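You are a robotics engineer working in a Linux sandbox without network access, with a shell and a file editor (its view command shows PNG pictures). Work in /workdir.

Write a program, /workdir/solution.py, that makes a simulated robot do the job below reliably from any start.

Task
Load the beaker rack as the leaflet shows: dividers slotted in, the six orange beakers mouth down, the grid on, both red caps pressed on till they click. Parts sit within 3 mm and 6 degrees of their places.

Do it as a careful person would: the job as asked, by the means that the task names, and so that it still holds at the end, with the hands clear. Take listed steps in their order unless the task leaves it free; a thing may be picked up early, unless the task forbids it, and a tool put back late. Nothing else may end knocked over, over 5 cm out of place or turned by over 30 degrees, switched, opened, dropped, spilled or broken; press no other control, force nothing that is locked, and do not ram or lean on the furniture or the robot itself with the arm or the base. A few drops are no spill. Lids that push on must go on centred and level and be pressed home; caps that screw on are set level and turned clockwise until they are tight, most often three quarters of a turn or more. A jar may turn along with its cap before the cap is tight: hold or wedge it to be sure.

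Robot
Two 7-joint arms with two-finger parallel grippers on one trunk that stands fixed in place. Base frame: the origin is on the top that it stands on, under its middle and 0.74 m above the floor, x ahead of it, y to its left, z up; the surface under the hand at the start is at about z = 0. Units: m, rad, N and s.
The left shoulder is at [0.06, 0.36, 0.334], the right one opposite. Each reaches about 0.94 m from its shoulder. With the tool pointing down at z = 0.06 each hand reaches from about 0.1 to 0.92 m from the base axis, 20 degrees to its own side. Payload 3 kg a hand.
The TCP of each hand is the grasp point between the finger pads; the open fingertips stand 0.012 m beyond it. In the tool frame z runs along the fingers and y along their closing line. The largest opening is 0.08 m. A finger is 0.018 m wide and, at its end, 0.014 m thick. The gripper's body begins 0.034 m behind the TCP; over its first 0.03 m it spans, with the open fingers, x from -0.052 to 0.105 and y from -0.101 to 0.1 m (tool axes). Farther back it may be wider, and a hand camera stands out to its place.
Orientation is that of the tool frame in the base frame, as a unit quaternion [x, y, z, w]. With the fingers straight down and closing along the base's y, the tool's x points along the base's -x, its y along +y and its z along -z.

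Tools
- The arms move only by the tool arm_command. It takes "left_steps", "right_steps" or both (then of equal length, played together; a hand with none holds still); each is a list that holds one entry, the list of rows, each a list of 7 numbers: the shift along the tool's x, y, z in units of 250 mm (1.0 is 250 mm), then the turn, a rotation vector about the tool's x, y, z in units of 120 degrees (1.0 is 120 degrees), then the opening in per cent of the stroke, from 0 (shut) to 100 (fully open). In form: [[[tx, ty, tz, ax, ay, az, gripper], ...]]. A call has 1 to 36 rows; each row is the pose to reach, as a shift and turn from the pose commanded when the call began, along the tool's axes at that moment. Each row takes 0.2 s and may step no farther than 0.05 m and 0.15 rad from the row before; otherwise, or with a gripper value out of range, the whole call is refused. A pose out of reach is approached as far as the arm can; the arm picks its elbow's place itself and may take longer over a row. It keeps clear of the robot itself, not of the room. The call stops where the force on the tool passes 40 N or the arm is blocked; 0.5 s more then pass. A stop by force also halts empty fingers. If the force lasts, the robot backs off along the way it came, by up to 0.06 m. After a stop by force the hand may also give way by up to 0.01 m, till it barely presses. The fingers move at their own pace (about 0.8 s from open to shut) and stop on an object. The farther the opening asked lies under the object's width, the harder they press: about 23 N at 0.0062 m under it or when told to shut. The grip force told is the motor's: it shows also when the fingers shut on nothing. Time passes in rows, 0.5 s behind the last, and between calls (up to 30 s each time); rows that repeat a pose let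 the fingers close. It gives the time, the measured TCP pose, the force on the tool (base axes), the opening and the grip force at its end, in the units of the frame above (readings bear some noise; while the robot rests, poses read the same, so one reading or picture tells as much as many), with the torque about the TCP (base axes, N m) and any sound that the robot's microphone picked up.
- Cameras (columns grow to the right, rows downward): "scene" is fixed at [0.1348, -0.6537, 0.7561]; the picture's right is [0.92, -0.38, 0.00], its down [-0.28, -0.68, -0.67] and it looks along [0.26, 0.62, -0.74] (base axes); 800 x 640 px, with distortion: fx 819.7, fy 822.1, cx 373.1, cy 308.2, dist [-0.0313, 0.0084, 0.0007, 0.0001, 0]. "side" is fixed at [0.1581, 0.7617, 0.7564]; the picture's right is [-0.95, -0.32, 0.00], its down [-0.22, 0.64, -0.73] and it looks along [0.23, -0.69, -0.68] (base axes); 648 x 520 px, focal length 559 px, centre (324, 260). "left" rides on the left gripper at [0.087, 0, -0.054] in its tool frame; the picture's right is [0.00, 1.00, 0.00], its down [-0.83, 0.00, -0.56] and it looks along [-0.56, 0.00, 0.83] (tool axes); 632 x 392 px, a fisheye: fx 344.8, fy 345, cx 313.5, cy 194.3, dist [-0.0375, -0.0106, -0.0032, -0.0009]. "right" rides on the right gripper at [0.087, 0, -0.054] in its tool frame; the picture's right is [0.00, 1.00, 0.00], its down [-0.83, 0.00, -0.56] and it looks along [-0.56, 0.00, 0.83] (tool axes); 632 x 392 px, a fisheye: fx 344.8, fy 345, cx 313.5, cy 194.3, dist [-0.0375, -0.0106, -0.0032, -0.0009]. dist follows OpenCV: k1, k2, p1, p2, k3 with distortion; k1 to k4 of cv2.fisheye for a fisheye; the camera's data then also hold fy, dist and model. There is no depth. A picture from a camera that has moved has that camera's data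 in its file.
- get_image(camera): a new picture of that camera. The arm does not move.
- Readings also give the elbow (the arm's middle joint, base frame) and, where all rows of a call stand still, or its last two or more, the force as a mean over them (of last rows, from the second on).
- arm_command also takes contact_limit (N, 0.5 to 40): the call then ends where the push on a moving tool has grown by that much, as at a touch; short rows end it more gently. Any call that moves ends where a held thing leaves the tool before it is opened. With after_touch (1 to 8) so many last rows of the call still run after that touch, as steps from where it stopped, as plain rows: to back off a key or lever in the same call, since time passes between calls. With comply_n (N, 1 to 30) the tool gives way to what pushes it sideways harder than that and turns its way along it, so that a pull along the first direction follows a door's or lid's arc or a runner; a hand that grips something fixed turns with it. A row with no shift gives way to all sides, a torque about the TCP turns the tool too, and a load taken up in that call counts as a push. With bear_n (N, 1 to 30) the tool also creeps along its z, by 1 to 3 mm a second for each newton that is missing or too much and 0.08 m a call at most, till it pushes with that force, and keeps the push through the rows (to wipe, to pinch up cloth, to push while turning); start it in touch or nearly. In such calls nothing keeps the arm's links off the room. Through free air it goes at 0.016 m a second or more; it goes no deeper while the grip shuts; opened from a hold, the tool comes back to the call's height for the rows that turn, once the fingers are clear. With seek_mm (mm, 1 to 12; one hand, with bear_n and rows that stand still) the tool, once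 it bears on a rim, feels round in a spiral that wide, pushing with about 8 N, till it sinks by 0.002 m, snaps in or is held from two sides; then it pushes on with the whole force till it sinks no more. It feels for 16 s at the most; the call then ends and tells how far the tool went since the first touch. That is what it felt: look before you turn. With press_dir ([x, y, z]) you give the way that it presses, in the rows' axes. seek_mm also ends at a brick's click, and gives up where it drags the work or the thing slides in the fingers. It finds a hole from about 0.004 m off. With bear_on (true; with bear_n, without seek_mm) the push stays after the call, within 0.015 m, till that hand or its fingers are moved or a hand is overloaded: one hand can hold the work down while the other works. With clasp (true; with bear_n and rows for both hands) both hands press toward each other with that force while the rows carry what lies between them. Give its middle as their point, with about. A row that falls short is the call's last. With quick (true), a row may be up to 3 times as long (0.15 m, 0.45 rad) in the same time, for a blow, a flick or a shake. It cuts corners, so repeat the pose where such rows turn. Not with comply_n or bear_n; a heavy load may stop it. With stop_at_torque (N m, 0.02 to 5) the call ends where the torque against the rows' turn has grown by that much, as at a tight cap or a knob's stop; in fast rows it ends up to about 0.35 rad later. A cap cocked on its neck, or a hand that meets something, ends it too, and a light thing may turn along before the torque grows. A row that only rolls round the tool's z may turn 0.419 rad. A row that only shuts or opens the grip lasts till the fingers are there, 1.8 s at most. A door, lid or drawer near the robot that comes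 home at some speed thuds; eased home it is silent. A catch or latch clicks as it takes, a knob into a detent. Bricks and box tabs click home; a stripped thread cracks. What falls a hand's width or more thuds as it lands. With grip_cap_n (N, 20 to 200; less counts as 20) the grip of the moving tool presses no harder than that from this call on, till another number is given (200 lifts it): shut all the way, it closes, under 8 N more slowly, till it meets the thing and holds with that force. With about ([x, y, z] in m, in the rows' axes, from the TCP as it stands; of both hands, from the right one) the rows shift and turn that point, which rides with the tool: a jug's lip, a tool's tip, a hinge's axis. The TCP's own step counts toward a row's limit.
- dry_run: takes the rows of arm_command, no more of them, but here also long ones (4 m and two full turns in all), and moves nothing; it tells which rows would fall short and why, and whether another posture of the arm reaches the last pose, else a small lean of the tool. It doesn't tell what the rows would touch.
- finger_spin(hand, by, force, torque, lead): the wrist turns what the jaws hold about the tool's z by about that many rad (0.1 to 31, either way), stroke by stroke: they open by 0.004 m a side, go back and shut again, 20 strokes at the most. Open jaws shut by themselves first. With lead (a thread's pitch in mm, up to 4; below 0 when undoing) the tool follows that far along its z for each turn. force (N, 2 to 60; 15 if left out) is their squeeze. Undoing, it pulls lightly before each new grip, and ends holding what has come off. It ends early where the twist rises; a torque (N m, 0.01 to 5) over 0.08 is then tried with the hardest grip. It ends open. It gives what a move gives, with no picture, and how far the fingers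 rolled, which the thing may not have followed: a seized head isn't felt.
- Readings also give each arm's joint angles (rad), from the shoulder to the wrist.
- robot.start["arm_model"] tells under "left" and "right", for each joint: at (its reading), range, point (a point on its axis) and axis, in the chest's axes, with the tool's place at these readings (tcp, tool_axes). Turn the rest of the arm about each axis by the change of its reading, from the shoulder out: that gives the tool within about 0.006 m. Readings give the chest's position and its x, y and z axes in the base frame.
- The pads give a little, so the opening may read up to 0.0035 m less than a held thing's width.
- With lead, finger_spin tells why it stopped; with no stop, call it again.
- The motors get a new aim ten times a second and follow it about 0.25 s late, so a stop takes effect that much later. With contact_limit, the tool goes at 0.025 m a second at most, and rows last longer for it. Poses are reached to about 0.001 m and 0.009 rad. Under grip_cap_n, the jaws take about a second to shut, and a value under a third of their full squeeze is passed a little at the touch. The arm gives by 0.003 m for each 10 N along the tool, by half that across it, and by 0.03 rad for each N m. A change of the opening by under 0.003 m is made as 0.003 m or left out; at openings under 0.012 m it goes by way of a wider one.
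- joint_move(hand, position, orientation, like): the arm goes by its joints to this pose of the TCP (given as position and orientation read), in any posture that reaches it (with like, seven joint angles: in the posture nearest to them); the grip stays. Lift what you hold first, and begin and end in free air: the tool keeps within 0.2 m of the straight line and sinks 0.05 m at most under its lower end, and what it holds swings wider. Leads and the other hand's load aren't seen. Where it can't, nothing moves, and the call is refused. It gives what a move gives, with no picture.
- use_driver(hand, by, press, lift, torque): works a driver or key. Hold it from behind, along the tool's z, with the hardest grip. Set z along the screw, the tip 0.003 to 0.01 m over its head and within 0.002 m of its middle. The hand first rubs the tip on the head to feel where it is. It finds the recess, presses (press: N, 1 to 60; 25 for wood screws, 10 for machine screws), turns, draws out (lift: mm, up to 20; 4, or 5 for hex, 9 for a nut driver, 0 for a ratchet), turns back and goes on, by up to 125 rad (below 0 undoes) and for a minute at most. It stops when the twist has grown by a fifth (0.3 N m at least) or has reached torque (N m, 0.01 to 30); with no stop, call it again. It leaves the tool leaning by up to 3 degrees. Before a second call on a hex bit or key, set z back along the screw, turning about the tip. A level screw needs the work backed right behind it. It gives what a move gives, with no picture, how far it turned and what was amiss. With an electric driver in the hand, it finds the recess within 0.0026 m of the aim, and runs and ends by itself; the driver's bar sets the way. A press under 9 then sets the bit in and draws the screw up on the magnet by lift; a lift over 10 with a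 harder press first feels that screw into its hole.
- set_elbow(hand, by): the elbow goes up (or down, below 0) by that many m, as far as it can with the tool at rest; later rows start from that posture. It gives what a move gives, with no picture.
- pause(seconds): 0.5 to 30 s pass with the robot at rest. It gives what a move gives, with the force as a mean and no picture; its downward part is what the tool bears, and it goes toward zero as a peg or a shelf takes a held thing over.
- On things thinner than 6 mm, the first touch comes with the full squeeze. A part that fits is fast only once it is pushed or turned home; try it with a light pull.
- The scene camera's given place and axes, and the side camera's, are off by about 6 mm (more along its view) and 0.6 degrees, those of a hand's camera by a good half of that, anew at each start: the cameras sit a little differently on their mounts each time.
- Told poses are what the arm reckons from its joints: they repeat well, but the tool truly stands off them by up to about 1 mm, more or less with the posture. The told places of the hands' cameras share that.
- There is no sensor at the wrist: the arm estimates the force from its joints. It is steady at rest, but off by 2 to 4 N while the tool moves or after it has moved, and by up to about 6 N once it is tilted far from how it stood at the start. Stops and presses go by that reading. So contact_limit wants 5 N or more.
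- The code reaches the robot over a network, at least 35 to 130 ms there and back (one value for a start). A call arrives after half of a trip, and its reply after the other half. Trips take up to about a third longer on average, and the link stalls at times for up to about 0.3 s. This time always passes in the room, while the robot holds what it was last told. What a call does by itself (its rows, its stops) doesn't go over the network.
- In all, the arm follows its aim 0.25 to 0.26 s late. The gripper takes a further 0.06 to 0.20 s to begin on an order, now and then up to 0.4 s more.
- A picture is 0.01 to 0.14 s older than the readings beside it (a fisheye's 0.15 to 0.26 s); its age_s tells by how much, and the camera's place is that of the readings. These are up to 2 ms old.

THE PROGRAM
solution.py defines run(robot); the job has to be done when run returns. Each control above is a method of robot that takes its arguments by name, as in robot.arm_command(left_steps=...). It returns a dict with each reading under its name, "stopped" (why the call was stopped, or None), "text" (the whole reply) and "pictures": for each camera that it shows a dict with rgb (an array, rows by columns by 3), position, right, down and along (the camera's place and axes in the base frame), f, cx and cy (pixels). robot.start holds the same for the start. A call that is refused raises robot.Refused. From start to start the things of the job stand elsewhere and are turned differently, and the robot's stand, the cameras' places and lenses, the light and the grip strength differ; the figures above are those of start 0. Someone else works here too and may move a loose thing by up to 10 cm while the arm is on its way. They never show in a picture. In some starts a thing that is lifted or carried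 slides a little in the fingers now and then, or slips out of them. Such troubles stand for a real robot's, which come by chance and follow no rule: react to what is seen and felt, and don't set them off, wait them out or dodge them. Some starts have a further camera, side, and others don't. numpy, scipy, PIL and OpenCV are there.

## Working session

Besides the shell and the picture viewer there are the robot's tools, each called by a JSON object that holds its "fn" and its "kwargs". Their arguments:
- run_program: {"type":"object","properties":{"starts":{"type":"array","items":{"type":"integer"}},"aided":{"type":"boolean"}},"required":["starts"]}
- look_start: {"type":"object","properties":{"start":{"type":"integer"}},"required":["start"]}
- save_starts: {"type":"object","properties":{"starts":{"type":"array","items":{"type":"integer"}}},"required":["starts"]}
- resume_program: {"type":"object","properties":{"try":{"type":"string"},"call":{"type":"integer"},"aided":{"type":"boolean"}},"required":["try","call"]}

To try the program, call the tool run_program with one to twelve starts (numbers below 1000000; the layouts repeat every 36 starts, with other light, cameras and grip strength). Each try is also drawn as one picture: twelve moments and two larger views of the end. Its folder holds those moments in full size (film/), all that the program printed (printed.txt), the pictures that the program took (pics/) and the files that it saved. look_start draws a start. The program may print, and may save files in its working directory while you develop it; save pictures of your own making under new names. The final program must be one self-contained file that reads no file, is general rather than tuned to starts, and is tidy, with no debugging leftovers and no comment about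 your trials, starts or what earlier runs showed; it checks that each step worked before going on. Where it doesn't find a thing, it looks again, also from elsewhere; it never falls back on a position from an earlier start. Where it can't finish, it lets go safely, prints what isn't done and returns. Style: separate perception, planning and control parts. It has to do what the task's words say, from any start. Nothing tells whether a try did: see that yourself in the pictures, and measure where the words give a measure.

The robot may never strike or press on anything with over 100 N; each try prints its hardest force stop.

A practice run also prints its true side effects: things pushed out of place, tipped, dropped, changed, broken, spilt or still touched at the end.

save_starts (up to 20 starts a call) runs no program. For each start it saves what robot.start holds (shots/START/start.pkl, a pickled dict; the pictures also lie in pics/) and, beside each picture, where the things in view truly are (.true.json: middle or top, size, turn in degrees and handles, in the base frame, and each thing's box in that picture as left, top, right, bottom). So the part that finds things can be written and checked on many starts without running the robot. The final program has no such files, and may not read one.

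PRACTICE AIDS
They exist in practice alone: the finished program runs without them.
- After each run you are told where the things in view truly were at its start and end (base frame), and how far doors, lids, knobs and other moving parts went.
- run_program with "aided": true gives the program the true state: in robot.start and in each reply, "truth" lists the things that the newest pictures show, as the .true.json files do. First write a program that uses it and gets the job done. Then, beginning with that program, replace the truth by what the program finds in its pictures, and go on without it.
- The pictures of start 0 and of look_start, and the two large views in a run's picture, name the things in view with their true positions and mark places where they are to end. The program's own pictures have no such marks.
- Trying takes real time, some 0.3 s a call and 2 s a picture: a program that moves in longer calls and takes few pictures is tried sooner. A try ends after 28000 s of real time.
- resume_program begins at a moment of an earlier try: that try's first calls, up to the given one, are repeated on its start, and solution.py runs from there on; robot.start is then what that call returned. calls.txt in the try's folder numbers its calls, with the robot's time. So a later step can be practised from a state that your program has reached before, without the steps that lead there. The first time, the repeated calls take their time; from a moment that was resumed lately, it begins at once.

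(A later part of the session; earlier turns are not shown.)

```bash
cd /workdir; ls; ls src tools runs | head -100; wc -l src/*; cat src/00_head.py src/10_geometry.py src/20_shapes.py
```

```text
lib_built.py
old
pics
runs
shots
solution.py
src
start0
tmp
tools
runs:
001_start0
004_start6
005_start6
006_start6
007_start0
007_start1
007_start15
007_start2
007_start23
007_start27
007_start3
007_start35
007_start4
007_start5
007_start8
007_start9
008_start9
009_start9
010_start0
010_start15
010_start2
010_start3
011_start0
011_start10
011_start11
011_start12
011_start2
011_start3
011_start5
011_start7
012_start12
013_start4
014_start4
015_start4
016_start0
016_start1
016_start10
016_start11
016_start2
016_start3
016_start4
016_start5
016_start6
016_start7
016_start8
016_start9
017_start12
017_start13
017_start14
017_start15
017_start16
017_start17
017_start18
017_start19
017_start20
017_start21
017_start22
017_start23
018_start24
018_start25
018_start26
018_start27
018_start28
018_start29
018_start30
018_start31
018_start32
018_start33
018_start34
018_start35

src:
00_head.py
10_geometry.py
20_shapes.py
30_perception.py
40_planning.py
50_control.py
60_job.py

tools:
ba0.py
ba1.py
ba2.py
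benches.py
build.sh
data.py
devlog.py
dims.py
geo.py
job_survey.py
kin.py
meas.py
montage.py
plan.py
why.py
xlib.py
    39 src/00_head.py
   169 src/10_geometry.py
   269 src/20_shapes.py
   604 src/30_perception.py
   547 src/40_planning.py
   210 src/50_control.py
   426 src/60_job.py
  2264 total
"""Load the beaker rack as its leaflet shows.

The order is: long divider, two short dividers, six beakers mouth down, the
grid, and two caps pressed on until they click.

The file has five parts: geometry, the shapes of the things, perception,
planning and control, followed by the job that ties them together.
Poses are 4 x 4 matrices in the base frame; units are m, rad, N and s.
"""
import contextlib
import itertools
import math
from dataclasses import dataclass, field
from functools import cache, cached_property

import cv2
import numpy as np
from scipy import ndimage
from scipy.optimize import least_squares, linear_sum_assignment
from scipy.spatial.transform import Rotation

DEGREE = math.pi / 180
SIDES = ("right", "left")


class Setback(Exception):
    """A step did not work; it may be tried again."""


class Loss(Setback):
    """A thing is not where it was thought to be."""

    def __init__(self, thing):
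        super().__init__(f"the {thing.shape.name} is lost")
        self.thing = thing


class GiveUp(Exception):
    """The job cannot be finished."""
# =============================================================================
# Geometry
# =============================================================================

X, Y, Z = np.eye(3)


def pose(position=(0, 0, 0), rotation=None):
    matrix = np.eye(4)
    matrix[:3, 3] = position
    if rotation is not None:
        matrix[:3, :3] = rotation
    return matrix


def shift(x=0.0, y=0.0, z=0.0):
    return pose((x, y, z))


def turn(axis, angle):
    return pose(rotation=Rotation.from_rotvec(np.asarray(axis) * angle).as_matrix())


def twist(vector):
    """The pose of a shift and a rotation vector."""
    return pose(vector[:3], Rotation.from_rotvec(vector[3:]).as_matrix())


def untwist(matrix):
    return np.r_[matrix[:3, 3], Rotation.from_matrix(matrix[:3, :3]).as_rotvec()]


def inverse(matrix):
    return pose(-matrix[:3, :3].T @ matrix[:3, 3], matrix[:3, :3].T)


def apply(matrix, points):
    return np.asarray(points) @ matrix[:3, :3].T + matrix[:3, 3]


def carried(points, poses):
    """The points at each of the poses."""
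    return points @ poses[:, :3, :3].transpose(0, 2, 1) + poses[:, None, :3, 3]


def unit(vectors):
    return vectors / (np.linalg.norm(vectors, axis=-1, keepdims=True) + 1e-12)


def wrap(angle, period=2 * math.pi):
    return (angle + period / 2) % period - period / 2


def heading(matrix):
    """The turn of a pose about the vertical, read from its y axis."""
    return math.atan2(-matrix[0, 1], matrix[1, 1])


def lean(matrix):
    """The angle between a pose's z axis and the vertical."""
    return math.acos(np.clip(matrix[2, 2], -1, 1))


def levelled(matrix):
    """The pose turned about its own z axis until its y axis is level."""
    return matrix @ turn(Z, math.atan2(matrix[2, 1], matrix[2, 0]))


def gap(first, second):
    """The distance and the angle between two poses."""
    step = untwist(inverse(first) @ second)
    return np.linalg.norm(step[:3]), np.linalg.norm(step[3:])


def downward(yaw=0.0, pitch=0.0):
    """A tool orientation with the fingers down.

    At yaw 0 the camera is on the robot's side of the hand; a positive pitch
    lifts the camera and makes it look more steeply down.
    """
    return turn(Z, yaw) @ turn(Y, pitch + math.pi)


@dataclass
class Solid:
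    """A box whose upright edges are rounded by `corner`, grown by `pad`."""

    frame: np.ndarray
    half: np.ndarray
    corner: float = 0.0
    pad: float = 0.0

    @classmethod
    def box(cls, x, y, z, corner=0.0):
        limits = np.array([x, y, z], float)
        return cls(pose(limits.mean(1)), np.abs(np.diff(limits))[:, 0] / 2, corner)

    @classmethod
    def cylinder(cls, radius, z, x=0.0, y=0.0):
        return cls.box((x - radius, x + radius), (y - radius, y + radius), z, radius)

    @classmethod
    def ball(cls, centre, radius):
        return cls(pose(centre), np.zeros(3), pad=radius)

    def moved(self, matrix):
        return Solid(matrix @ self.frame, self.half, self.corner, self.pad)

    def grown(self, margin):
        return Solid(self.frame, self.half, self.corner, self.pad + margin)

    @cached_property
    def bounds(self):
        """The lowest and the highest coordinates of the solid."""
        reach = np.abs(self.frame[:3, :3]) @ self.half + self.pad
        return self.frame[:3, 3] - reach, self.frame[:3, 3] + reach

    def distance(self, points):
        beyond = np.abs((points - self.frame[:3, 3]) @ self.frame[:3, :3]) - self.half
        x, y, z = beyond[..., 0] + self.corner, beyond[..., 1] + self.corner, beyond[..., 2]
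        flat = self._outside(x, y) - self.corner
        return self._outside(flat, z) - self.pad

    @staticmethod
    def _outside(a, b):
        return np.sqrt(np.maximum(a, 0) ** 2 + np.maximum(b, 0) ** 2) + np.minimum(np.maximum(a, b), 0)

    def span(self, eye, rays):
        """The distances at which unit rays from the eye enter and leave this solid."""
        start = (eye - self.frame[:3, 3]) @ self.frame[:3, :3]
        rays = rays @ self.frame[:3, :3] + 1e-9
        half = self.half + self.pad
        first, second = (-half - start) / rays, (half - start) / rays
        enter, leave = np.maximum(np.minimum(first, second).max(1), 0), np.maximum(first, second).min(1)
        if self.corner:
            square = (rays[:, :2] ** 2).sum(1)
            nearest = -(rays[:, :2] @ start[:2]) / square
            room = half[0] ** 2 - ((start[:2] + nearest[:, None] * rays[:, :2]) ** 2).sum(1)
            chord = np.sqrt(np.maximum(room, 0) / square)
            enter, leave = np.maximum(enter, nearest - chord), np.minimum(leave, nearest + chord)
        return enter, leave

    def hides(self, eye, points, slack=0.0015):
        """Which of the points lie behind this solid, seen from the eye."""
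        length = np.linalg.norm(points - eye, axis=1)
        enter, leave = self.span(eye, (points - eye) / length[:, None])
        return np.minimum(leave, length - slack) - enter > 1e-4

    def skin(self, spacing):
        """Points spread over the surface."""
        axes = [np.linspace(-h, h, math.ceil(2 * h / spacing) + 1) for h in self.half]
        points = np.stack(np.meshgrid(*axes), -1).reshape(-1, 3)
        points = points[(np.abs(points) >= self.half - 1e-9).any(1)]
        if self.corner:
            radius = np.linalg.norm(points[:, :2], axis=1, keepdims=True)
            points[:, :2] *= np.minimum(1, self.corner / (radius + 1e-9))
        return apply(self.frame, points)


def placed(solids, matrix):
    return [solid.moved(matrix) for solid in solids]


def grown(solids, margin):
    return [solid.grown(margin) for solid in solids]


def skin_of(solids, spacing):
    return np.vstack([solid.skin(spacing) for solid in solids])
# =============================================================================
# Shapes: the hand, and the parts with their origin in the middle of their foot
# =============================================================================

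STROKE = 0.08
FINGERTIP = 0.012
CAMERA_MOUNT = pose((0.0867, 0, -0.0535),
                    Rotation.from_matrix([[0, -0.8268, -0.5625], [1, 0, 0], [0, -0.5625, 0.8268]]).as_matrix())
BODY_SOLIDS = [
    Solid.box((-0.023, 0.023), (-0.102, 0.102), (-0.06, -0.034)),
    Solid.box((-0.032, 0.032), (-0.104, 0.104), (-0.14, -0.06)),
    Solid.box((-0.053, -0.023), (-0.02, 0.02), (-0.085, -0.043)),
    Solid.box((0.023, 0.075), (-0.008, 0.008), (-0.1, -0.066)),
    Solid.box((0.07, 0.111), (-0.018, 0.018), (-0.084, -0.046)),
]
BODY_SKIN = np.vstack([solid.skin(spacing) for solid, spacing
                       in zip(BODY_SOLIDS, (0.009, 0.03, 0.012, 0.02, 0.012))])


def finger_solids(opening):
    segments = ((0, 0.014, 0.009, (-0.008, FINGERTIP)),
                (0.007, 0.020, 0.0105, (-0.022, -0.008)),
                (0.012, 0.027, 0.0115, (-0.036, -0.022)))
    return [Solid.box((-half, half), (sign * (opening / 2 + near), sign * (opening / 2 + far)), z)
            for sign in (1, -1) for near, far, half, z in segments]


def hand_solids(opening):
    return BODY_SOLIDS + finger_solids(opening)


@cache
def hand_skin(opening):
    return np.vstack([BODY_SKIN, skin_of(finger_solids(opening), 0.008)])


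def fixed_solids(shoulders):
    """The robot's own post and arm bases."""
    solids = [Solid.cylinder(0.06, (0, 0.13), -0.01), Solid.cylinder(0.03, (0, 1.2), -0.05)]
    for x, y, z in shoulders:
        solids += [Solid.cylinder(0.065, (0, z), x, y), Solid.cylinder(0.08, (0, 0.14), x, y),
                   Solid.box((x - 0.16, x + 0.02), (y - 0.1, y + 0.1), (0, 0.09)), Solid.ball((x, y, z), 0.1)]
    return solids


def rectangle(half_x, half_y, x=0.0, y=0.0):
    return np.array([[1, -1], [1, 1], [-1, 1], [-1, -1]]) * (half_x, half_y) + (x, y)


def circle(radius, x=0.0, corners=40):
    angles = np.arange(corners) * 2 * math.pi / corners
    return radius * np.c_[np.cos(angles), np.sin(angles)] + (x, 0)


def loft(layers, spacing, foot=True):
    """Samples on the edges of a body through (polygon, height) layers; a hole runs clockwise.

    Each sample holds a point and the normals of the two faces that meet there.
    """
    rings = np.array([np.c_[polygon, np.full(len(polygon), z)] for polygon, z in layers])
    onward = np.roll(rings, -1, 1)
    walls = unit(np.cross((onward - rings)[:-1], np.diff(rings, axis=0)))
    flat = np.broadcast_to(Z, rings[:1].shape)
    faces = np.concatenate([-flat, walls, flat])
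    before = np.roll(walls, 1, 1)
    level = np.stack([rings, onward, faces[1:], faces[:-1]], 2)[0 if foot else 1:]
    upright = np.stack([rings[:-1], rings[1:], before, walls], 2)
    upright = upright[np.cross(before, walls)[..., 2] > 0] if foot else upright[:0, 0]
    samples = []
    for first, last, *normals in np.concatenate([level.reshape(-1, 4, 3), upright]):
        count = max(1, round(np.linalg.norm(last - first) / spacing))
        samples += [(first + (last - first) * (k + 0.5) / count, *normals) for k in range(count)]
    return np.array(samples)


def prism(polygon, z, spacing, foot=True):
    return loft([(polygon, z[0]), (polygon, z[1])], spacing, foot)


def lathe(profile, spacing, x=0.0):
    return loft([(circle(radius, x), z) for radius, z in profile], spacing)


def moved_edges(edges, matrix):
    edges = edges @ matrix[:3, :3].T
    edges[:, 0] += matrix[:3, 3]
    return edges


@dataclass(eq=False)
class Shape:
    """What a kind of thing looks like and what room it takes."""

    name: str
    solids: list
    edges: np.ndarray
    colour: str
    levels: tuple               # heights at which its sections tell it from other things
    contrast: tuple = None      # weights of red, green and blue that make it brighter than its ground
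    creased: bool = True        # whether the edges of its top show against its own sides
    symmetry: float = math.pi   # the turn about its z axis that leaves it as it is; 0 if any does
    lattice: float = 0.0015     # how deep one can look into its solids

    @property
    def round(self):
        return not self.symmetry

    @cached_property
    def skin(self):
        return skin_of(self.solids, 0.012)

    @cached_property
    def middle(self):
        return (self.skin.min(0) + self.skin.max(0)) / 2


RACK_INSIDE = (0.1001, 0.0661)
RACK_RIM = 0.0498
RACK_FLOOR = 0.0048
PIN_X = 0.113
POST_TOP = 0.0875
PIN_TOP = 0.108
CROSS_X = 0.034
CELL_X, CELL_Y = 0.068, 0.034
DIVIDER_HEIGHT = 0.056
DIVIDER_THICKNESS = 0.004
BEAKER_HEIGHT = 0.08
GRID_PLATE = 0.005
GRID_HEIGHT = 0.028
CAP_HEIGHT = 0.02
STAND_TOP = 0.008
STAND_SLOTS = (-0.052, 0, 0.052)


def rack_shape():
    outer, inner = (0.1049, 0.0708), RACK_INSIDE
    edges = [prism(rectangle(*outer), (0.0007, RACK_RIM), 0.004),
             prism(rectangle(*inner)[::-1], (0, RACK_RIM), 0.004, foot=False)]
    for column, row in itertools.product(np.arange(-7.5, 8), np.arange(-4.5, 5)):
        hole = rectangle(0.003, 0.003, 0.012135 * column, 0.0126 * row)
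        edges.append(prism(hole[::-1], (0, RACK_FLOOR), 0.01, foot=False))
    solids = [Solid.box((-outer[0], outer[0]), (-outer[1], outer[1]), (0, RACK_FLOOR))]
    for sign in (1, -1):
        edges += [prism(rectangle(0.0079, 0.0107, sign * PIN_X), (0.0007, POST_TOP), 0.004),
                  lathe([(0.004, POST_TOP), (0.004, PIN_TOP - 0.003), (0.002, PIN_TOP)], 0.0015, sign * PIN_X)]
        solids += [Solid.box((sign * inner[0], sign * outer[0]), (-outer[1], outer[1]), (0, RACK_RIM)),
                   Solid.box((-outer[0], outer[0]), (sign * inner[1], sign * outer[1]), (0, RACK_RIM)),
                   Solid.box((sign * 0.1051, sign * 0.1209), (-0.0107, 0.0107), (0, POST_TOP)),
                   Solid.cylinder(0.004, (POST_TOP, PIN_TOP), sign * PIN_X)]
    return Shape("rack", solids, np.vstack(edges), "blue", (0.003, 0.048), (-0.8, 0, 1))


def divider_shape(name, half, windows, top_notches=(), foot_notches=()):
    height, thick = DIVIDER_HEIGHT, DIVIDER_THICKNESS / 2
    outline = [(-half, 0.004), (0.002 - half, 0)]
    for x in foot_notches:
        outline += [(x - 0.0025, 0), (x - 0.0025, height / 2), (x + 0.0025, height / 2), (x + 0.0025, 0)]
    outline += [(half - 0.002, 0), (half, 0.004), (half, height)]
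    for x in top_notches:
        outline += [(x + 0.0025, height), (x + 0.0025, height / 2), (x - 0.0025, height / 2), (x - 0.0025, height)]
    outline += [(-half, height)]
    edges = [prism(np.array(outline), (-thick, thick), 0.004)]
    edges += [prism(rectangle(0.0035, 0.014, x, height / 2)[::-1], (-thick, thick), 0.007)
              for x in sorted({sign * x for x in windows for sign in (1, -1)})]
    solids = [Solid.box((-half, half), (-thick, thick), (0, height))]
    return Shape(name, solids, moved_edges(np.vstack(edges), turn(X, math.pi / 2)), "pale", (0.054,), lattice=0.008)


def grid_shape():
    bar, spine, plate = 0.0024, 0.011, (0, GRID_PLATE)
    columns, rows = np.linspace(-0.0891, 0.0891, 6), (0.026, 0.0432)
    quarter = [(0.125, spine), (columns[-1] + bar, spine), (columns[-1] + bar, rows[1] + bar)]
    half = np.vstack([quarter, np.array(quarter)[::-1] * (-1, 1)])
    edges = [prism(np.vstack([half, -half]), plate, 0.004, foot=False)]
    solids = [Solid.box((-0.125, 0.125), (-spine, spine), plate),
              Solid.box((-0.03, 0.03), (-0.006, 0.006), (0, GRID_HEIGHT))]
    solids += [Solid.box((x - bar, x + bar), (-rows[1], rows[1]), plate) for x in columns]
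    for sign in (1, -1):
        edges.append(prism(circle(0.0045, sign * PIN_X, 16)[::-1], plate, 0.004, foot=False))
        solids += [Solid.box((-0.091, 0.091), (sign * y - bar, sign * y + bar), plate) for y in rows]
        for near, far in ((spine, rows[0] - bar), (rows[0] + bar, rows[1] - bar)):
            for left, right in zip(columns + bar, columns[1:] - bar):
                cell = rectangle((right - left) / 2, (far - near) / 2, (left + right) / 2, sign * (near + far) / 2)
                edges.append(prism(cell[::-1], plate, 0.006, foot=False))
    return Shape("grid", solids, np.vstack(edges), "pale", (0.004,), (0.5, 0, 0.5))


def leaflet_shape():
    half, depth, foot, height = 0.21, 0.184, 0.006, 0.265
    length = math.hypot(height - foot, depth)
    front = shift(z=foot) @ turn(Y, -math.atan2(height - foot, depth))
    board = Solid.box((0, length), (-half, half), (-0.02, 0)).moved(front)
    floor = Solid.box((-0.003, depth + 0.007), (-half, half), (0, foot))
    back = Solid.box((depth - 0.06, depth + 0.007), (-half, half), (0, 0.17))
    edges = prism(rectangle(length / 2, half, length / 2), (-0.001, 0), 0.01, foot=False)
    return Shape("leaflet", [board, floor, back], moved_edges(edges, front), "covered", (0.003,), (1, -0.5, 0.5),
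                 symmetry=2 * math.pi, lattice=0.01)


def stand_shape():
    solids = [Solid.box((-0.06, 0.06), (-0.07, 0.07), (0, STAND_TOP))]
    solids += [Solid.box((x - 0.008, x + 0.008), (slot + y - 0.002, slot + y + 0.002), (STAND_TOP, 0.027))
               for x in (0.049, -0.049) for slot in STAND_SLOTS for y in (0.005, -0.005)]
    edges = prism(rectangle(0.06, 0.07), (0, STAND_TOP), 0.004, foot=False)
    return Shape("divider stand", solids, edges, "wood", (0.004,), (1, -1, 0))


RACK = rack_shape()
STAND = stand_shape()
GRID = grid_shape()
LEAFLET = leaflet_shape()
LONG_DIVIDER = divider_shape("long divider", 0.0993, (0, 0.016, 0.051, 0.067, 0.083),
                             top_notches=(CROSS_X, -CROSS_X))
SHORT_DIVIDER = divider_shape("short divider", 0.0653, (0.018, 0.034, 0.05), foot_notches=(0,))
BEAKER = Shape("beaker", [Solid.cylinder(0.028, (0, 0.03)), Solid.cylinder(0.0262, (0.03, 0.055)),
                          Solid.cylinder(0.025, (0.055, BEAKER_HEIGHT))],
               lathe([(0.0275, 0), (0.0234, 0.0785), (0.0218, BEAKER_HEIGHT)], 0.004),
               "orange", (0.004, 0.04, 0.076), (1, -0.5, -0.5), creased=False, symmetry=0, lattice=1)
CAP = Shape("cap", [Solid.cylinder(0.01, (0, CAP_HEIGHT))],
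            lathe([(0.0097, 0), (0.0097, 0.017), (0.0075, CAP_HEIGHT)], 0.002),
            "red", (0.002, 0.018), (1, -1.5, 0), creased=False, symmetry=0, lattice=1)
DIVIDERS = (LONG_DIVIDER, SHORT_DIVIDER)
ORDER = (*DIVIDERS, BEAKER, GRID, CAP)


@dataclass(eq=False)
class Place:
    """Where a part belongs in the rack, and the height of its foot where it first can touch."""

    shape: Shape
    pose: np.ndarray
    mouth: float


PLACES = [Place(LONG_DIVIDER, shift(z=RACK_FLOOR), RACK_RIM)]
PLACES += [Place(SHORT_DIVIDER, shift(x, 0, RACK_FLOOR) @ turn(Z, math.pi / 2), RACK_RIM)
           for x in (CROSS_X, -CROSS_X)]
PLACES += [Place(BEAKER, shift(x, y, RACK_FLOOR), RACK_FLOOR + DIVIDER_HEIGHT)
           for x in (0, CELL_X, -CELL_X) for y in (CELL_Y, -CELL_Y)]
PLACES += [Place(GRID, shift(z=POST_TOP), PIN_TOP)]
PLACES += [Place(CAP, shift(x, 0, POST_TOP + GRID_PLATE), PIN_TOP) for x in (PIN_X, -PIN_X)]


@dataclass(eq=False)
class Thing:
    """A shape at a pose; `support` is the share of its edges that a picture showed there."""

    shape: Shape
    pose: np.ndarray
    support: float = 0.0

    @property
    def solids(self):
        return placed(self.shape.solids, self.pose)

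    @property
    def skin(self):
        return apply(self.pose, self.shape.skin)

    @property
    def middle(self):
        return apply(self.pose, self.shape.middle)

    def distance(self, points):
        return np.min([solid.distance(points) for solid in self.solids], axis=0)

    def overlaps(self, other):
        """Whether the two take up the same room, so that they cannot both be there."""
        return np.mean(other.distance(self.skin) < 0.003) > 0.4
```

```bash
cd /workdir; cat src/30_perception.py
```

```text
# =============================================================================
# Perception
# =============================================================================

TABLE_TINT = np.array([0.85, 1, 0.85])
WORKSPACE = rectangle(0.45, 0.9, 0.45, 0.15)
FAINT_EDGE = 3.0


class Camera:
    """A hand's fisheye camera: its lens, its colour cast and its place on the hand."""

    def __init__(self, picture):
        self.mount = CAMERA_MOUNT
        self.focal = np.array([picture["f"], picture["fy"]])
        self.centre = np.array([picture["cx"], picture["cy"]])
        self.distortion = np.r_[picture["dist"][::-1], 1]
        self.gains = None
        self.size = picture["rgb"].shape[1::-1]
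        pixels = np.dstack(np.meshgrid(*map(np.arange, self.size)))
        self.usable = self.frames(pixels)
        flat = (pixels - self.centre) / self.focal
        angles = np.linspace(0, 1.3, 200)
        angle = np.interp(np.linalg.norm(flat, axis=2), angles * np.polyval(self.distortion, angles ** 2), angles)
        self.rays = np.dstack([unit(flat) * np.sin(angle)[..., None], np.cos(angle)])

    def project(self, points):
        radius = np.hypot(points[..., 0], points[..., 1]) + 1e-12
        angle = np.minimum(np.arctan2(radius, points[..., 2]), 1.4)
        scale = angle * np.polyval(self.distortion, angle ** 2) / radius
        return points[..., :2] * scale[..., None] * self.focal + self.centre

    def frames(self, pixels):
        """Which pixels lie in the part of the picture that the lens draws well."""
        inside = ((pixels > 3) & (pixels < np.subtract(self.size, 4))).all(-1)
        return inside & (np.linalg.norm((pixels - self.centre) / self.focal, axis=-1) < 0.95)

    def balance(self, rgb):
        """The picture without its colour cast, which the first sight of the table tells."""
        rgb = rgb.astype(np.float32)
        if self.gains is None:
            hue, saturation, _ = cv2.split(cv2.cvtColor(rgb, cv2.COLOR_RGB2HSV))
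            table = np.median(rgb[(hue > 62) & (hue < 170) & (saturation > 0.08)], axis=0)
            self.gains = (TABLE_TINT * table[1] / table).astype(np.float32)
        return rgb * self.gains


class Viewpoint:
    """A hand's camera at a pose of the tool."""

    def __init__(self, camera, tool, opening):
        self.camera, self.tool = camera, tool
        self.hand = placed(grown(BODY_SOLIDS[:1], 0.003) + grown(finger_solids(opening), 0.0015), tool)

    @property
    def pose(self):
        return self.tool @ self.camera.mount

    @property
    def eye(self):
        return self.pose[:3, 3]

    def project(self, points):
        return self.camera.project(apply(inverse(self.pose), points))

    def shows(self, points, blockers=()):
        """Which points are in the picture and in front of the hand and the blockers."""
        shown = self.camera.frames(self.project(points))
        for solid in [*self.hand, *blockers]:
            if shown.any():
                shown[shown] = ~solid.hides(self.eye, points[shown])
        return shown

    def depth(self, solids):
        """For each pixel the distance to the nearest of the solids, 9 m where there is none."""
        coarse = self.camera.rays[1::3, 1::3]
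        rays = coarse.reshape(-1, 3) @ self.pose[:3, :3].T
        depth = np.full(len(rays), 9, np.float32)
        for solid in solids:
            enter, leave = solid.span(self.eye, rays)
            depth = np.where(enter < np.minimum(leave, depth), enter, depth)
        depth = cv2.erode(np.float32(depth).reshape(coarse.shape[:2]), np.ones((3, 3)))
        return cv2.resize(depth, self.camera.size, interpolation=cv2.INTER_NEAREST_EXACT)

    def clear(self, blockers):
        """The pixels that show none of the hand and the blockers."""
        return np.float32((self.depth([*self.hand, *blockers]) > 1) & self.camera.usable)


class View(Viewpoint):
    """A picture from a hand's camera, with the tool's pose at that moment."""

    def __init__(self, camera, rgb, tool, opening):
        super().__init__(camera, tool, opening)
        self.rgb = camera.balance(rgb)

    @cached_property
    def gradient(self):
        smooth = cv2.GaussianBlur(self.rgb, (0, 0), 0.7)
        return [cv2.Sobel(smooth, -1, *order, ksize=3) / 8 for order in ((1, 0), (0, 1))]

    @cached_property
    def colours(self):
        smooth = cv2.GaussianBlur(self.rgb, (0, 0), 0.8)
        hue, saturation, value = cv2.split(cv2.cvtColor(smooth, cv2.COLOR_RGB2HSV))
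        red, green, blue = cv2.split(smooth + 4)
        table = (green > 1.07 * red) & (green > 1.07 * blue)
        light = np.median(value[table]) if table.any() else 100
        masks = {"table": table,
                 "covered": ~table,
                 "blue": (blue > 1.25 * red) & (blue > 1.1 * green),
                 "orange": ndimage.binary_fill_holes((hue > 13) & (hue < 40) & (saturation > 0.45)),
                 "red": ndimage.binary_fill_holes((wrap(hue + 3, 360) ** 2 < 256) & (saturation > 0.35) & (value > 25)),
                 "wood": (hue > 18) & (hue < 46) & (saturation > 0.22) & (saturation < 0.62),
                 "dark": ~table & (saturation < 0.3) & (value < 0.62 * light),
                 "pale": ~table & (saturation < 0.22) & (value > 0.62 * light)}
        return {name: mask.astype(np.float32) for name, mask in masks.items()}

    def tint(self, colour, points):
        """How much of a colour the picture has at the points."""
        return sample(self.colours[colour], self.project(points)[None])[0]


def sample(image, pixels):
    """An image read between its pixels; the pixels come as rows by columns by 2."""
    return cv2.remap(image, pixels.astype(np.float32), None, cv2.INTER_LINEAR)


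class Outline:
    """The edges of a thing that one view should show, and how they shift with its pose."""

    def __init__(self, thing, view, frame, blockers):
        shape, self.view = thing.shape, view
        points, first, second = shape.edges.transpose(1, 0, 2)
        sight = unit(apply(inverse(thing.pose), view.eye) - points)
        front, rear = (first * sight).sum(1) > 0, (second * sight).sum(1) > 0
        crease = front & rear & shape.creased & (np.maximum(first[:, 2], second[:, 2]) > 0.9)
        sense = np.where(np.where(crease, first[:, 2] > 0.9, front), 1, -1)
        kept = (front != rear) | crease
        along = (unit(np.cross(first, second)) * sense[:, None])[kept] @ thing.pose[:3, :3].T
        points = apply(thing.pose, points[kept])
        shown = view.shows(points, blockers)
        for solid in thing.solids:
            shown[shown] = ~solid.hides(view.eye, points[shown], shape.lattice)
        self.points = points = points[shown]
        along = along[shown]

        self.pixels = view.project(points)
        slopes = np.stack([view.project(points + 1e-5 * axis) - self.pixels for axis in np.eye(3)], 2) / 1e-5
        tangents = unit((slopes @ along[:, :, None])[:, :, 0])
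        self.normals = np.c_[-tangents[:, 1], tangents[:, 0]]
        axes = frame[:3, :3].T
        motions = [np.broadcast_to(axis, points.shape) for axis in axes]
        motions += [np.cross(axis, points - frame[:3, 3]) for axis in axes]
        self.flow = slopes @ np.stack(motions, 2)
        self.rows = (self.normals[:, None] @ self.flow)[:, 0]
        self.colour = view.colours[shape.colour] if shape.round else None
        self.signed = shape.contrast is not None
        weights = np.float32(shape.contrast) if self.signed else None
        self.gradient = [image @ weights if self.signed else image for image in view.gradient]

    def strength(self, offsets):
        """How strong the edges are when shifted by the offsets (tries by samples by 2)."""
        across, down = (sample(image, self.pixels + offsets) for image in self.gradient)
        if self.signed:
            return -(across * self.normals[:, 0] + down * self.normals[:, 1])
        return np.linalg.norm(across * self.normals[:, :1] + down * self.normals[:, 1:], axis=2)

    def score(self, steps):
        """How well the edges fit after each of the steps of the pose."""
        total = []
        for chunk in np.array_split(steps, len(steps) // 2000 + 1):
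            strength = self.strength(np.einsum("nij,kj->kni", self.flow, chunk))
            total.append((strength / (np.abs(strength) + 2 * FAINT_EDGE)).sum(1))
        return np.concatenate(total)

    def match(self, window):
        """For each sample the distance to the best edge nearby, and that edge's weight."""
        offsets = np.arange(-window - 0.5, window + 0.6, 0.5)
        profile = self.strength(offsets[:, None, None] * self.normals)
        low, middle, high = profile[:-2], profile[1:-1], profile[2:]
        peaks = np.where((middle > low) & (middle >= high), middle, 0)
        best = (peaks / (1 + (offsets[1:-1, None] / window) ** 2)).argmax(0), np.arange(profile.shape[1])
        bend = np.minimum((low + high - 2 * middle)[best], -1e-6)
        distance = offsets[1:-1][best[0]] + np.clip(0.25 * (low - high)[best] / bend, -0.5, 0.5)
        strength = np.maximum(peaks[best], 0)
        if self.colour is not None:
            strength *= sample(self.colour, (self.pixels + (distance[:, None] - 2.5) * self.normals)[None])[0]
        return distance, strength ** 2 / (strength ** 2 + FAINT_EDGE ** 2)


@dataclass(eq=False)
class Sighting(Thing):
    """A fitted thing, with the number of edge samples in view and the fit's information matrix."""

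    count: int = 0
    information: np.ndarray = None


class Fit:
    """Moves a guessed thing until its edges lie on those of the pictures.

    `spread` says how far the guess may be off in each of the six freedoms of the
    frame, which is the thing's own unless another is given.
    """

    def __init__(self, guess, views, spread, blockers=(), frame=None):
        self.guess, self.views, self.blockers = guess, views, blockers
        self.spread = np.asarray(spread, float)
        self.frame = guess.pose if frame is None else frame

    def pose(self, offset):
        return self.frame @ twist(offset) @ inverse(self.frame) @ self.guess.pose

    def outlines(self, offset):
        thing = Thing(self.guess.shape, self.pose(offset))
        outlines = [Outline(thing, view, self.frame, self.blockers) for view in self.views]
        return [outline for outline in outlines if len(outline.pixels) > 5]

    def refine(self, offset=np.zeros(6), windows=(3, 2, 1.5, 1.5)):
        for window in windows:
            outlines = self.outlines(offset)
            if not outlines:
                return Sighting(self.guess.shape, self.guess.pose)
            rows = np.vstack([outline.rows for outline in outlines])
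            distance, weight = np.hstack([outline.match(window) for outline in outlines])
            step = np.zeros(6)
            for scale in (window, 1, 0.6, 0.6):
                weighted = rows.T * weight / (1 + ((distance - rows @ step) / scale) ** 2)
                information = weighted @ rows + np.diag(self.spread ** -2)
                step = np.linalg.solve(information, weighted @ distance - offset / self.spread ** 2)
            offset = offset + step
        support = np.mean((np.abs(distance - rows @ step) < 1.2) & (weight > 0.3))
        return Sighting(self.guess.shape, self.pose(offset), support, len(rows), information)

    def search(self, *freedoms):
        """Sweep through the spread of these freedoms and refine the most promising places."""
        outlines, freedoms = self.outlines(np.zeros(6)), list(freedoms)
        if not outlines:
            return Sighting(self.guess.shape, self.guess.pose)
        rows = np.vstack([outline.rows for outline in outlines])
        counts = np.percentile(np.abs(rows[:, freedoms]), 80, axis=0) * self.spread[freedoms] / 1.5 + 0.5
        counts /= max(1, np.prod(2 * counts + 1) * len(rows) / 1e7) ** (1 / len(freedoms))
        lattice = np.meshgrid(*[np.linspace(-1, 1, 2 * math.ceil(count) + 1) for count in counts])
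        steps = np.zeros((lattice[0].size, 6))
        steps[:, freedoms] = np.stack(lattice, -1).reshape(-1, len(freedoms)) * self.spread[freedoms]
        scores = sum(outline.score(steps) for outline in outlines).reshape(lattice[0].shape)
        peaks = np.flatnonzero((scores == ndimage.maximum_filter(scores, 5)) & (scores >= scores.max() * 0.6))
        peaks = peaks[np.argsort(-scores.flat[peaks])][:4]
        return plainest([self.refine(steps[peak]) for peak in peaks] or [self.refine()])


def footprint(solids, points, z):
    """The distance of the solids from points of the table raised to that height."""
    return np.min([solid.distance(points + z * Z) for solid in solids], axis=0)


class Plan:
    """Views laid flat on level planes over a part of the table."""

    def __init__(self, views, outline, blockers=(), cell=0.003):
        self.views, self.blockers, self.cell = views, blockers, cell
        axes = [np.arange(low, high, cell) for low, high in zip(outline.min(0), outline.max(0))]
        self.points = np.dstack(np.meshgrid(*axes, [0.0], indexing="ij"))
        corners = np.int32((outline - outline.min(0)) / cell)[:, ::-1]
        self.within = cv2.fillConvexPoly(np.zeros(self.points.shape[:2], np.uint8), corners, 1)
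        self.clear = [view.clear(blockers) for view in views]

    def layers(self, colour, z):
        """For each view, where that plane has the colour, and where it is seen at all."""
        for view, clear in zip(self.views, self.clear):
            pixels = view.project(self.points + z * Z)
            yield sample(view.colours[colour] * clear, pixels), sample(clear, pixels)

    def share(self, colour, z):
        coloured, seen = np.sum(list(self.layers(colour, z)), axis=0)
        return coloured / np.maximum(seen, 1), np.minimum(seen, 1)

    def candidates(self, shape, rests, least, most):
        """Places where the shape's sections have its colour and their borders have not.

        `rests` are the poses to try at the origin; the best places come first.
        """
        levels = shape.levels
        shares = [self.share(shape.colour, z) for z in levels]
        radius = np.linalg.norm(shape.skin[:, :2], axis=1).max()
        span = np.arange(-(cells := math.ceil((radius + 0.015) / self.cell)), cells + 1) * self.cell
        local = np.dstack(np.meshgrid(span, span, [0.0], indexing="ij"))
        scores = []
        for rest in rests:
            sums = np.zeros((4, *self.points.shape[:2]), np.float32)
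            for z, (share, seen) in zip(levels, shares):
                distance = footprint(placed(shape.solids, rest), local, z)
                for k, part in enumerate((distance < 0.0005, (distance > 0.004) & (distance < 0.012))):
                    kernel = np.float32(part / max(part.sum(), 1) / len(levels))
                    sums[2 * k] += cv2.filter2D(share, -1, kernel, borderType=cv2.BORDER_CONSTANT)
                    sums[2 * k + 1] += cv2.filter2D(seen, -1, kernel, borderType=cv2.BORDER_CONSTANT)
< truncated lines 298-303 >
...ex]], score[index])
            found.append(thing)
            score[footprint(thing.solids, self.points, levels[0]) < 0.015] = 0
            score[np.linalg.norm(self.points - self.points[index], axis=2) < 0.8 * radius] = 0
        return found


def adjust_mount(camera, sightings):
    """Set the camera's place on its hand so that its (view, sighting) pairs of one thing agree."""
    before = camera.mount
    seen = [inverse(view.pose) @ sighting.pose for view, sighting in sightings]
    wander = np.diag(np.repeat([0.0002, 0.0004], 3) ** 2)
    weights = [np.linalg.cholesky(np.linalg.inv(np.linalg.inv(sighting.information) + wander)).T
               for _, sighting in sightings]

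    def misfit(unknowns):
        mount, thing = before @ twist(unknowns[:6]), sightings[0][1].pose @ twist(unknowns[6:])
        errors = [weight @ untwist(inverse(view.tool @ mount @ relative) @ thing)
                  for (view, _), relative, weight in zip(sightings, seen, weights)]
        return np.concatenate(errors + [untwist(inverse(CAMERA_MOUNT) @ mount) / np.repeat([0.005, 0.015], 3)])

    result = least_squares(misfit, np.zeros(12), loss="soft_l1", f_scale=2, x_scale=0.001)
    camera.mount = before @ twist(result.x[:6])
    return sightings[0][1].pose @ twist(result.x[6:])


FIXED = 1e-4
ROUGH = (0.01, 0.01, 0.002, 0.01, 0.01, 0.06)
NEAR = (0.004, 0.004, 0.001, 0.005, 0.005, 0.03)
SLID = (0.006, 0.006, 1e-5, 1e-5, 1e-5, 0.04)
TUMBLED = (0.005, 0.005, 0.005, 0.1, 0.1, 0.1)
UPRIGHT = 6 * DEGREE


def locate(guess, views, spread, blockers=()):
    """Fit a thing that rests somewhere near its guess."""
    turning = not guess.shape.round or lean(guess.pose) > UPRIGHT
    spread = [*spread[:5], spread[5] if turning else FIXED]
    fit = Fit(guess, views, spread, blockers, pose(guess.pose[:3, 3]))
    return fit.search(*(0, 1, 5)[:2 + turning])


def plain(sighting, least=0.55):
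    return sighting.count >= 20 and sighting.support >= least


def plainest(sightings):
    return max(sightings, key=lambda sighting: sighting.support * (sighting.count >= 20))


def calibrate(camera, views, rack):
    """Calibrate a camera on views of the rack; give the rack, or None if the views disagree."""
    wide, narrow = (0.015, 0.015, 0.008, 0.03, 0.03, 0.08), (0.004, 0.004, 0.003, 0.03, 0.03, 0.02)
    rack = plainest(locate(rack, [view], wide) for view in views)
    before = camera.mount
    for spread in (wide, narrow, narrow):
        sightings = [locate(rack, [view], spread) for view in views]
        least = max(0.75, max(sighting.support for sighting in sightings) - 0.12)
        pairs = [pair for pair in zip(views, sightings) if plain(pair[1], least)]
        if len(pairs) < 3:
            break
        rack = Thing(RACK, adjust_mount(camera, pairs))
    else:
        if len(pairs) > 3 and max(gap(rack.pose, sighting.pose)[0] for _, sighting in pairs) < 0.0015:
            return rack
    camera.mount = before
    return None


def turns(shape, step=5 * DEGREE):
    return [turn(Z, angle) for angle in np.arange(0, shape.symmetry or step, step)]


def find(shape, plan, most):
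    """Fits of upright things of a shape to what the plan's views show."""
    return [locate(guess, plan.views, ROUGH, plan.blockers) for guess in plan.candidates(shape, turns(shape), 0.3, most)]


class Traces:
    """A volume that tells where all views show a colour that no known thing accounts for."""

    HEIGHT = 0.18

    def __init__(self, colour, views, outline, known, backdrop):
        self.low = np.r_[outline.min(0), 0]
        high = np.r_[outline.max(0), self.HEIGHT]
        self.cell = max(0.003, (np.prod(high - self.low) / 6e5) ** (1 / 3))
        axes = [np.arange(low, top, self.cell) for low, top in zip(self.low, high)]
        self.points = np.stack(np.meshgrid(*axes, indexing="ij"), -1).reshape(len(axes[0]), -1, 3)
        solids = backdrop + [solid for thing in known for solid in thing.solids]
        alike = backdrop + [solid.grown(0.002) for thing in known if thing.shape.colour == colour
                            for solid in thing.solids]
        total = count = 0
        for view in views:
            coloured = view.colours[colour]
            telling = view.clear([]) * (1 - coloured * (view.depth(alike) < 1))
            pixels = view.project(self.points)
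            in_front = np.linalg.norm(self.points - view.eye, axis=2) < sample(view.depth(solids), pixels) + 0.003
            total = total + sample(telling * (2 * coloured - 1), pixels) * in_front
            count = count + sample(telling, pixels) * in_front
        self.volume = (total / np.maximum(count, 0.6 * len(views))).reshape(list(map(len, axes)))

    def score(self, shape, poses):
        points = carried(shape.skin[::len(shape.skin) // 150 + 1], poses)
        indices = (points - self.low).transpose(2, 0, 1) / self.cell
        below = np.maximum(-points[..., 2].min(1) - 0.001, 0)
        return ndimage.map_coordinates(self.volume, indices, order=1, mode="nearest").mean(1) - 30 * below

    def candidates(self, shape, most=3):
        """For the largest patches, the pose in which the shape covers most of the colour."""
        labels, _ = ndimage.label(self.volume > 0.6, np.ones((3, 3, 3)))
        sizes = np.bincount(labels.flat)[1:]
        random = np.random.default_rng(0)
        for label in 1 + np.argsort(-sizes)[:most]:
            middles = random.choice(self.points.reshape(-1, 3)[labels.flatten() == label], 8000)
            turned = Rotation.random(len(middles), rng=random)
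            for scale in np.geomspace(1, 0.06, 10):
                poses = np.tile(np.eye(4), (len(middles), 1, 1))
                poses[:, :3, :3], poses[:, :3, 3] = turned.as_matrix(), middles - turned.apply(shape.middle)
                scores = self.score(shape, poses)
                best = np.repeat(np.argsort(-scores)[:60], 60)
                steps = scale * random.normal(size=(len(best), 6)) * random.random((len(best), 1))
                middles, turned = middles[best] + 0.02 * steps[:, :3], Rotation.from_rotvec(0.3 * steps[:, 3:]) * turned[best]
            if scores.max() > 0.15:
                yield Thing(shape, poses[scores.argmax()], scores.max())


def settle(guess, views, blockers):
    """Fit a thing that may lie in any way; which end is which is decided by its edges."""
    shape = guess.shape
    rests = [pose(rotation=guess.pose[:3, :3]) @ turn(X, angle) for angle in (0, math.pi)]
    if shape is CAP:
        rests += [np.eye(4), turn(X, math.pi)]
        rests += [turn(Z, angle * DEGREE) @ turn(X, math.pi / 2) for angle in range(0, 360, 30)]
    sightings = []
    for rest in rests:
        frame = pose(guess.middle) @ rest
        spread = (*TUMBLED[:5], FIXED if shape.round else TUMBLED[5])
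        fit = Fit(Thing(shape, frame @ pose(-shape.middle)), views, spread, blockers, frame)
        sightings += [fit.refine(windows=(6, 5, 4, 3, 2, 1.5, 1.5)), fit.search(0, 1, 2)]
    best = plainest(sightings)
    if shape.round:
        best.pose = levelled(best.pose)
    return best


def in_hand(load, views, tool, spread, blockers=()):
    """Fit a held thing, whose pose is in the tool frame; it can slide and swing between the pads."""
    sighting = Fit(Thing(load.shape, tool @ load.pose), views, spread, blockers, tool).search(0, 2, 4)
    sighting.pose = inverse(tool) @ sighting.pose
    return sighting


class Bench:
    """What is known to be where."""

    PARTS_HEIGHT = 0.118

    def __init__(self, fixed):
        self.fixed = fixed
        self.table = WORKSPACE
        self.bare = np.empty((0, 3))
        self.leaflets = []
        self.rack = self.stand = None
        self.loose = []
        self.seated = {}
        self.unknown_height = 0.28

    def part(self, place):
        return Thing(place.shape, self.rack.pose @ self.seated.get(place, place.pose))

    def things(self, *without):
        """All known things but the given things and the parts in the given places."""
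        things = [thing for thing in (self.rack, self.stand, *self.loose) if thing and thing not in without]
        return things + [self.part(place) for place in self.seated if place not in without]

    def tall(self):
        return self.fixed + [solid for leaflet in self.leaflets for solid in leaflet.solids]

    def solids(self, *without):
        return self.tall() + [solid for thing in self.things(*without) for solid in thing.solids]

    def height(self):
        """The height over which a hand passes clear of all but the tall things."""
        return max(self.PARTS_HEIGHT, self.unknown_height, *(thing.skin[:, 2].max() for thing in self.loose))

    def backdrop(self):
        """The robot's bases and the leaflets' faces, whose prints must not be taken for parts."""
        return grown(self.fixed + [leaflet.solids[0] for leaflet in self.leaflets], 0.004)

    def vacant(self, shape):
        return [place for place in PLACES if place.shape is shape and place not in self.seated]

    def lying(self, shape):
        return [thing for thing in self.loose if thing.shape is shape]

    def missing(self, shape):
        return len(self.vacant(shape)) - len(self.lying(shape))

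    def on_rack(self, thing):
        return (np.abs(apply(inverse(self.rack.pose), thing.skin)[:, :2]) < RACK_INSIDE).all(1).any()

    def replace(self, old, new=None):
        self.loose = [thing for thing in self.loose if thing is not old] + ([new] if new else [])

    def admit(self, sightings, least=0.62):
        """Take in the plain sightings of missing things that are not known already."""
        for sighting in sorted(sightings, key=lambda s: -s.support):
            known = any(sighting.overlaps(thing) for thing in self.things() if thing.shape.colour == sighting.shape.colour)
            if plain(sighting, least) and self.missing(sighting.shape) > 0 and not known:
                self.loose.append(sighting)

    def plan(self, views, cell):
        return Plan(views, self.table, self.backdrop(), cell)

    def read_table(self, views):
        """Find the table's outline, its bare places and the leaflets that stand on it."""
        plan = Plan(views, WORKSPACE, cell=0.008)
        labels, _ = ndimage.label(ndimage.binary_opening(plan.share("table", 0)[0] > 0.6, iterations=2))
        top = plan.points[(labels > 0) & (np.bincount(labels.flat)[labels] * plan.cell ** 2 > 0.015)]
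        if not len(top):
            raise Setback("the table is not in sight")
        self.table = cv2.convexHull(np.float32(top[:, :2]))[:, 0]
        plan = Plan(views, self.table, cell=0.008)
        plan.within[np.abs(plan.points[..., 0] - self.table[:, 0].max() + 0.2) > 0.1] = 0
        self.leaflets = []
        for guess in plan.candidates(LEAFLET, [turn(Z, angle * DEGREE) for angle in range(-12, 13, 3)], 0.45, 4):
            leaflet = locate(guess, views, (0.03, 0.06, 0.003, FIXED, 0.02, 0.06))
            if plain(leaflet, 0.4) and all(gap(leaflet.pose, other.pose)[0] > 0.35 for other in self.leaflets):
                self.leaflets.append(leaflet)

    def read_bare(self, views):
        """Note the places where something could be set down, were no part in the way."""
        plan = self.plan(views, 0.008)
        bare = np.max([coloured for coloured, _ in plan.layers("table", 0)], axis=0) > 0.5
        for thing in self.loose:
            bare |= footprint(thing.solids, plan.points, 0.002) < 0.03
        room = ndimage.distance_transform_edt(np.pad(bare * plan.within, 1))[1:-1, 1:-1] * plan.cell
        self.bare = plan.points[::4, ::4][room[::4, ::4] > 0.05]

    def guess_rack(self, views):
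        guesses = self.plan(views, 0.005).candidates(RACK, turns(RACK), 0.2, 1)
        return guesses[0] if guesses else None

    def read_rack(self, views, blockers=()):
        """Follow a small slide of the rack; tell whether the views show it there."""
        rack = locate(self.rack, views, SLID, self.solids(self.rack) + list(blockers))
        note("  rack", rack.count, round(rack.support, 2), between(self.rack.pose, rack.pose))  #DEV
        if plain(rack, 0.6):
            self.rack = rack
        return self.rack is rack

    def read_stand(self, views):
        """Find the stand and the dividers in its slots."""
        best = (0, None, [])
        for guess in self.plan(views, 0.005).candidates(STAND, turns(STAND), 0.25, 3):
            for quarter in (0, math.pi / 2):
                stand = locate(Thing(STAND, guess.pose @ turn(Z, quarter)), views, (0.02, 0.02, *ROUGH[2:5], 0.14))
                if plain(stand, 0.4):
                    dividers = [self._slotted(stand.pose @ shift(0, y, STAND_TOP), views) for y in STAND_SLOTS]
                    mark = stand.support + sum(plain(divider, 0.62) for divider in dividers)
                    best = max(best, (mark, stand, dividers), key=lambda entry: entry[0])
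        if best[1] and not any(best[1].overlaps(thing) for thing in self.things(self.stand)):
            self.stand = best[1]
            self.admit(best[2])

    @staticmethod
    def _slotted(slot, views):
        long, short = (locate(Thing(shape, slot), views, (0.01, 0.01, *NEAR[2:])) for shape in DIVIDERS)
        return long if long.support > short.support - 0.05 else short

    def read_upright(self, shape, views):
        """Look for missing things of a shape that stand as they did at first."""
        if self.missing(shape) > 0 and shape in DIVIDERS:
            self.read_stand(views)
        elif self.missing(shape) > 0:
            found = find(shape, self.plan(views, 0.003 if shape.round else 0.004), len(self.vacant(shape)) + 3)
            self.admit(thing for thing in found if not self.on_rack(thing))

    def forget_moved(self, views):
        """Forget the loose beakers and caps whose places lack their colour; give what was forgotten."""
        moved = []
        for thing, view in itertools.product(self.loose, views):
            if thing.shape.round and thing not in moved:
                core = (3 * thing.skin + thing.middle) / 4
                shown = view.shows(core, grown(self.solids(thing), 0.003))
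                if shown.mean() > 0.6 and view.tint(thing.shape.colour, core[shown]).mean() < 0.55:
                    moved.append(thing)
        self.loose = [thing for thing in self.loose if thing not in moved]
        return moved

    def suspects(self, shape, views, outline):
        """Guesses of things of a shape in any pose within the outline."""
        return Traces(shape.colour, views, outline, self.things(), self.backdrop()).candidates(shape)

    def read_seat(self, place, views):
        """A sighting of the part in its place, and its shift and turn from where it should be."""
        guess = self.part(place)
        seen = locate(guess, views, (0.005, 0.005, FIXED if place.shape is BEAKER else 0.002, 0.002, 0.002, 0.03),
                      self.solids(place))
        error = untwist(inverse(place.pose) @ inverse(self.rack.pose) @ seen.pose)
        return seen, error
```

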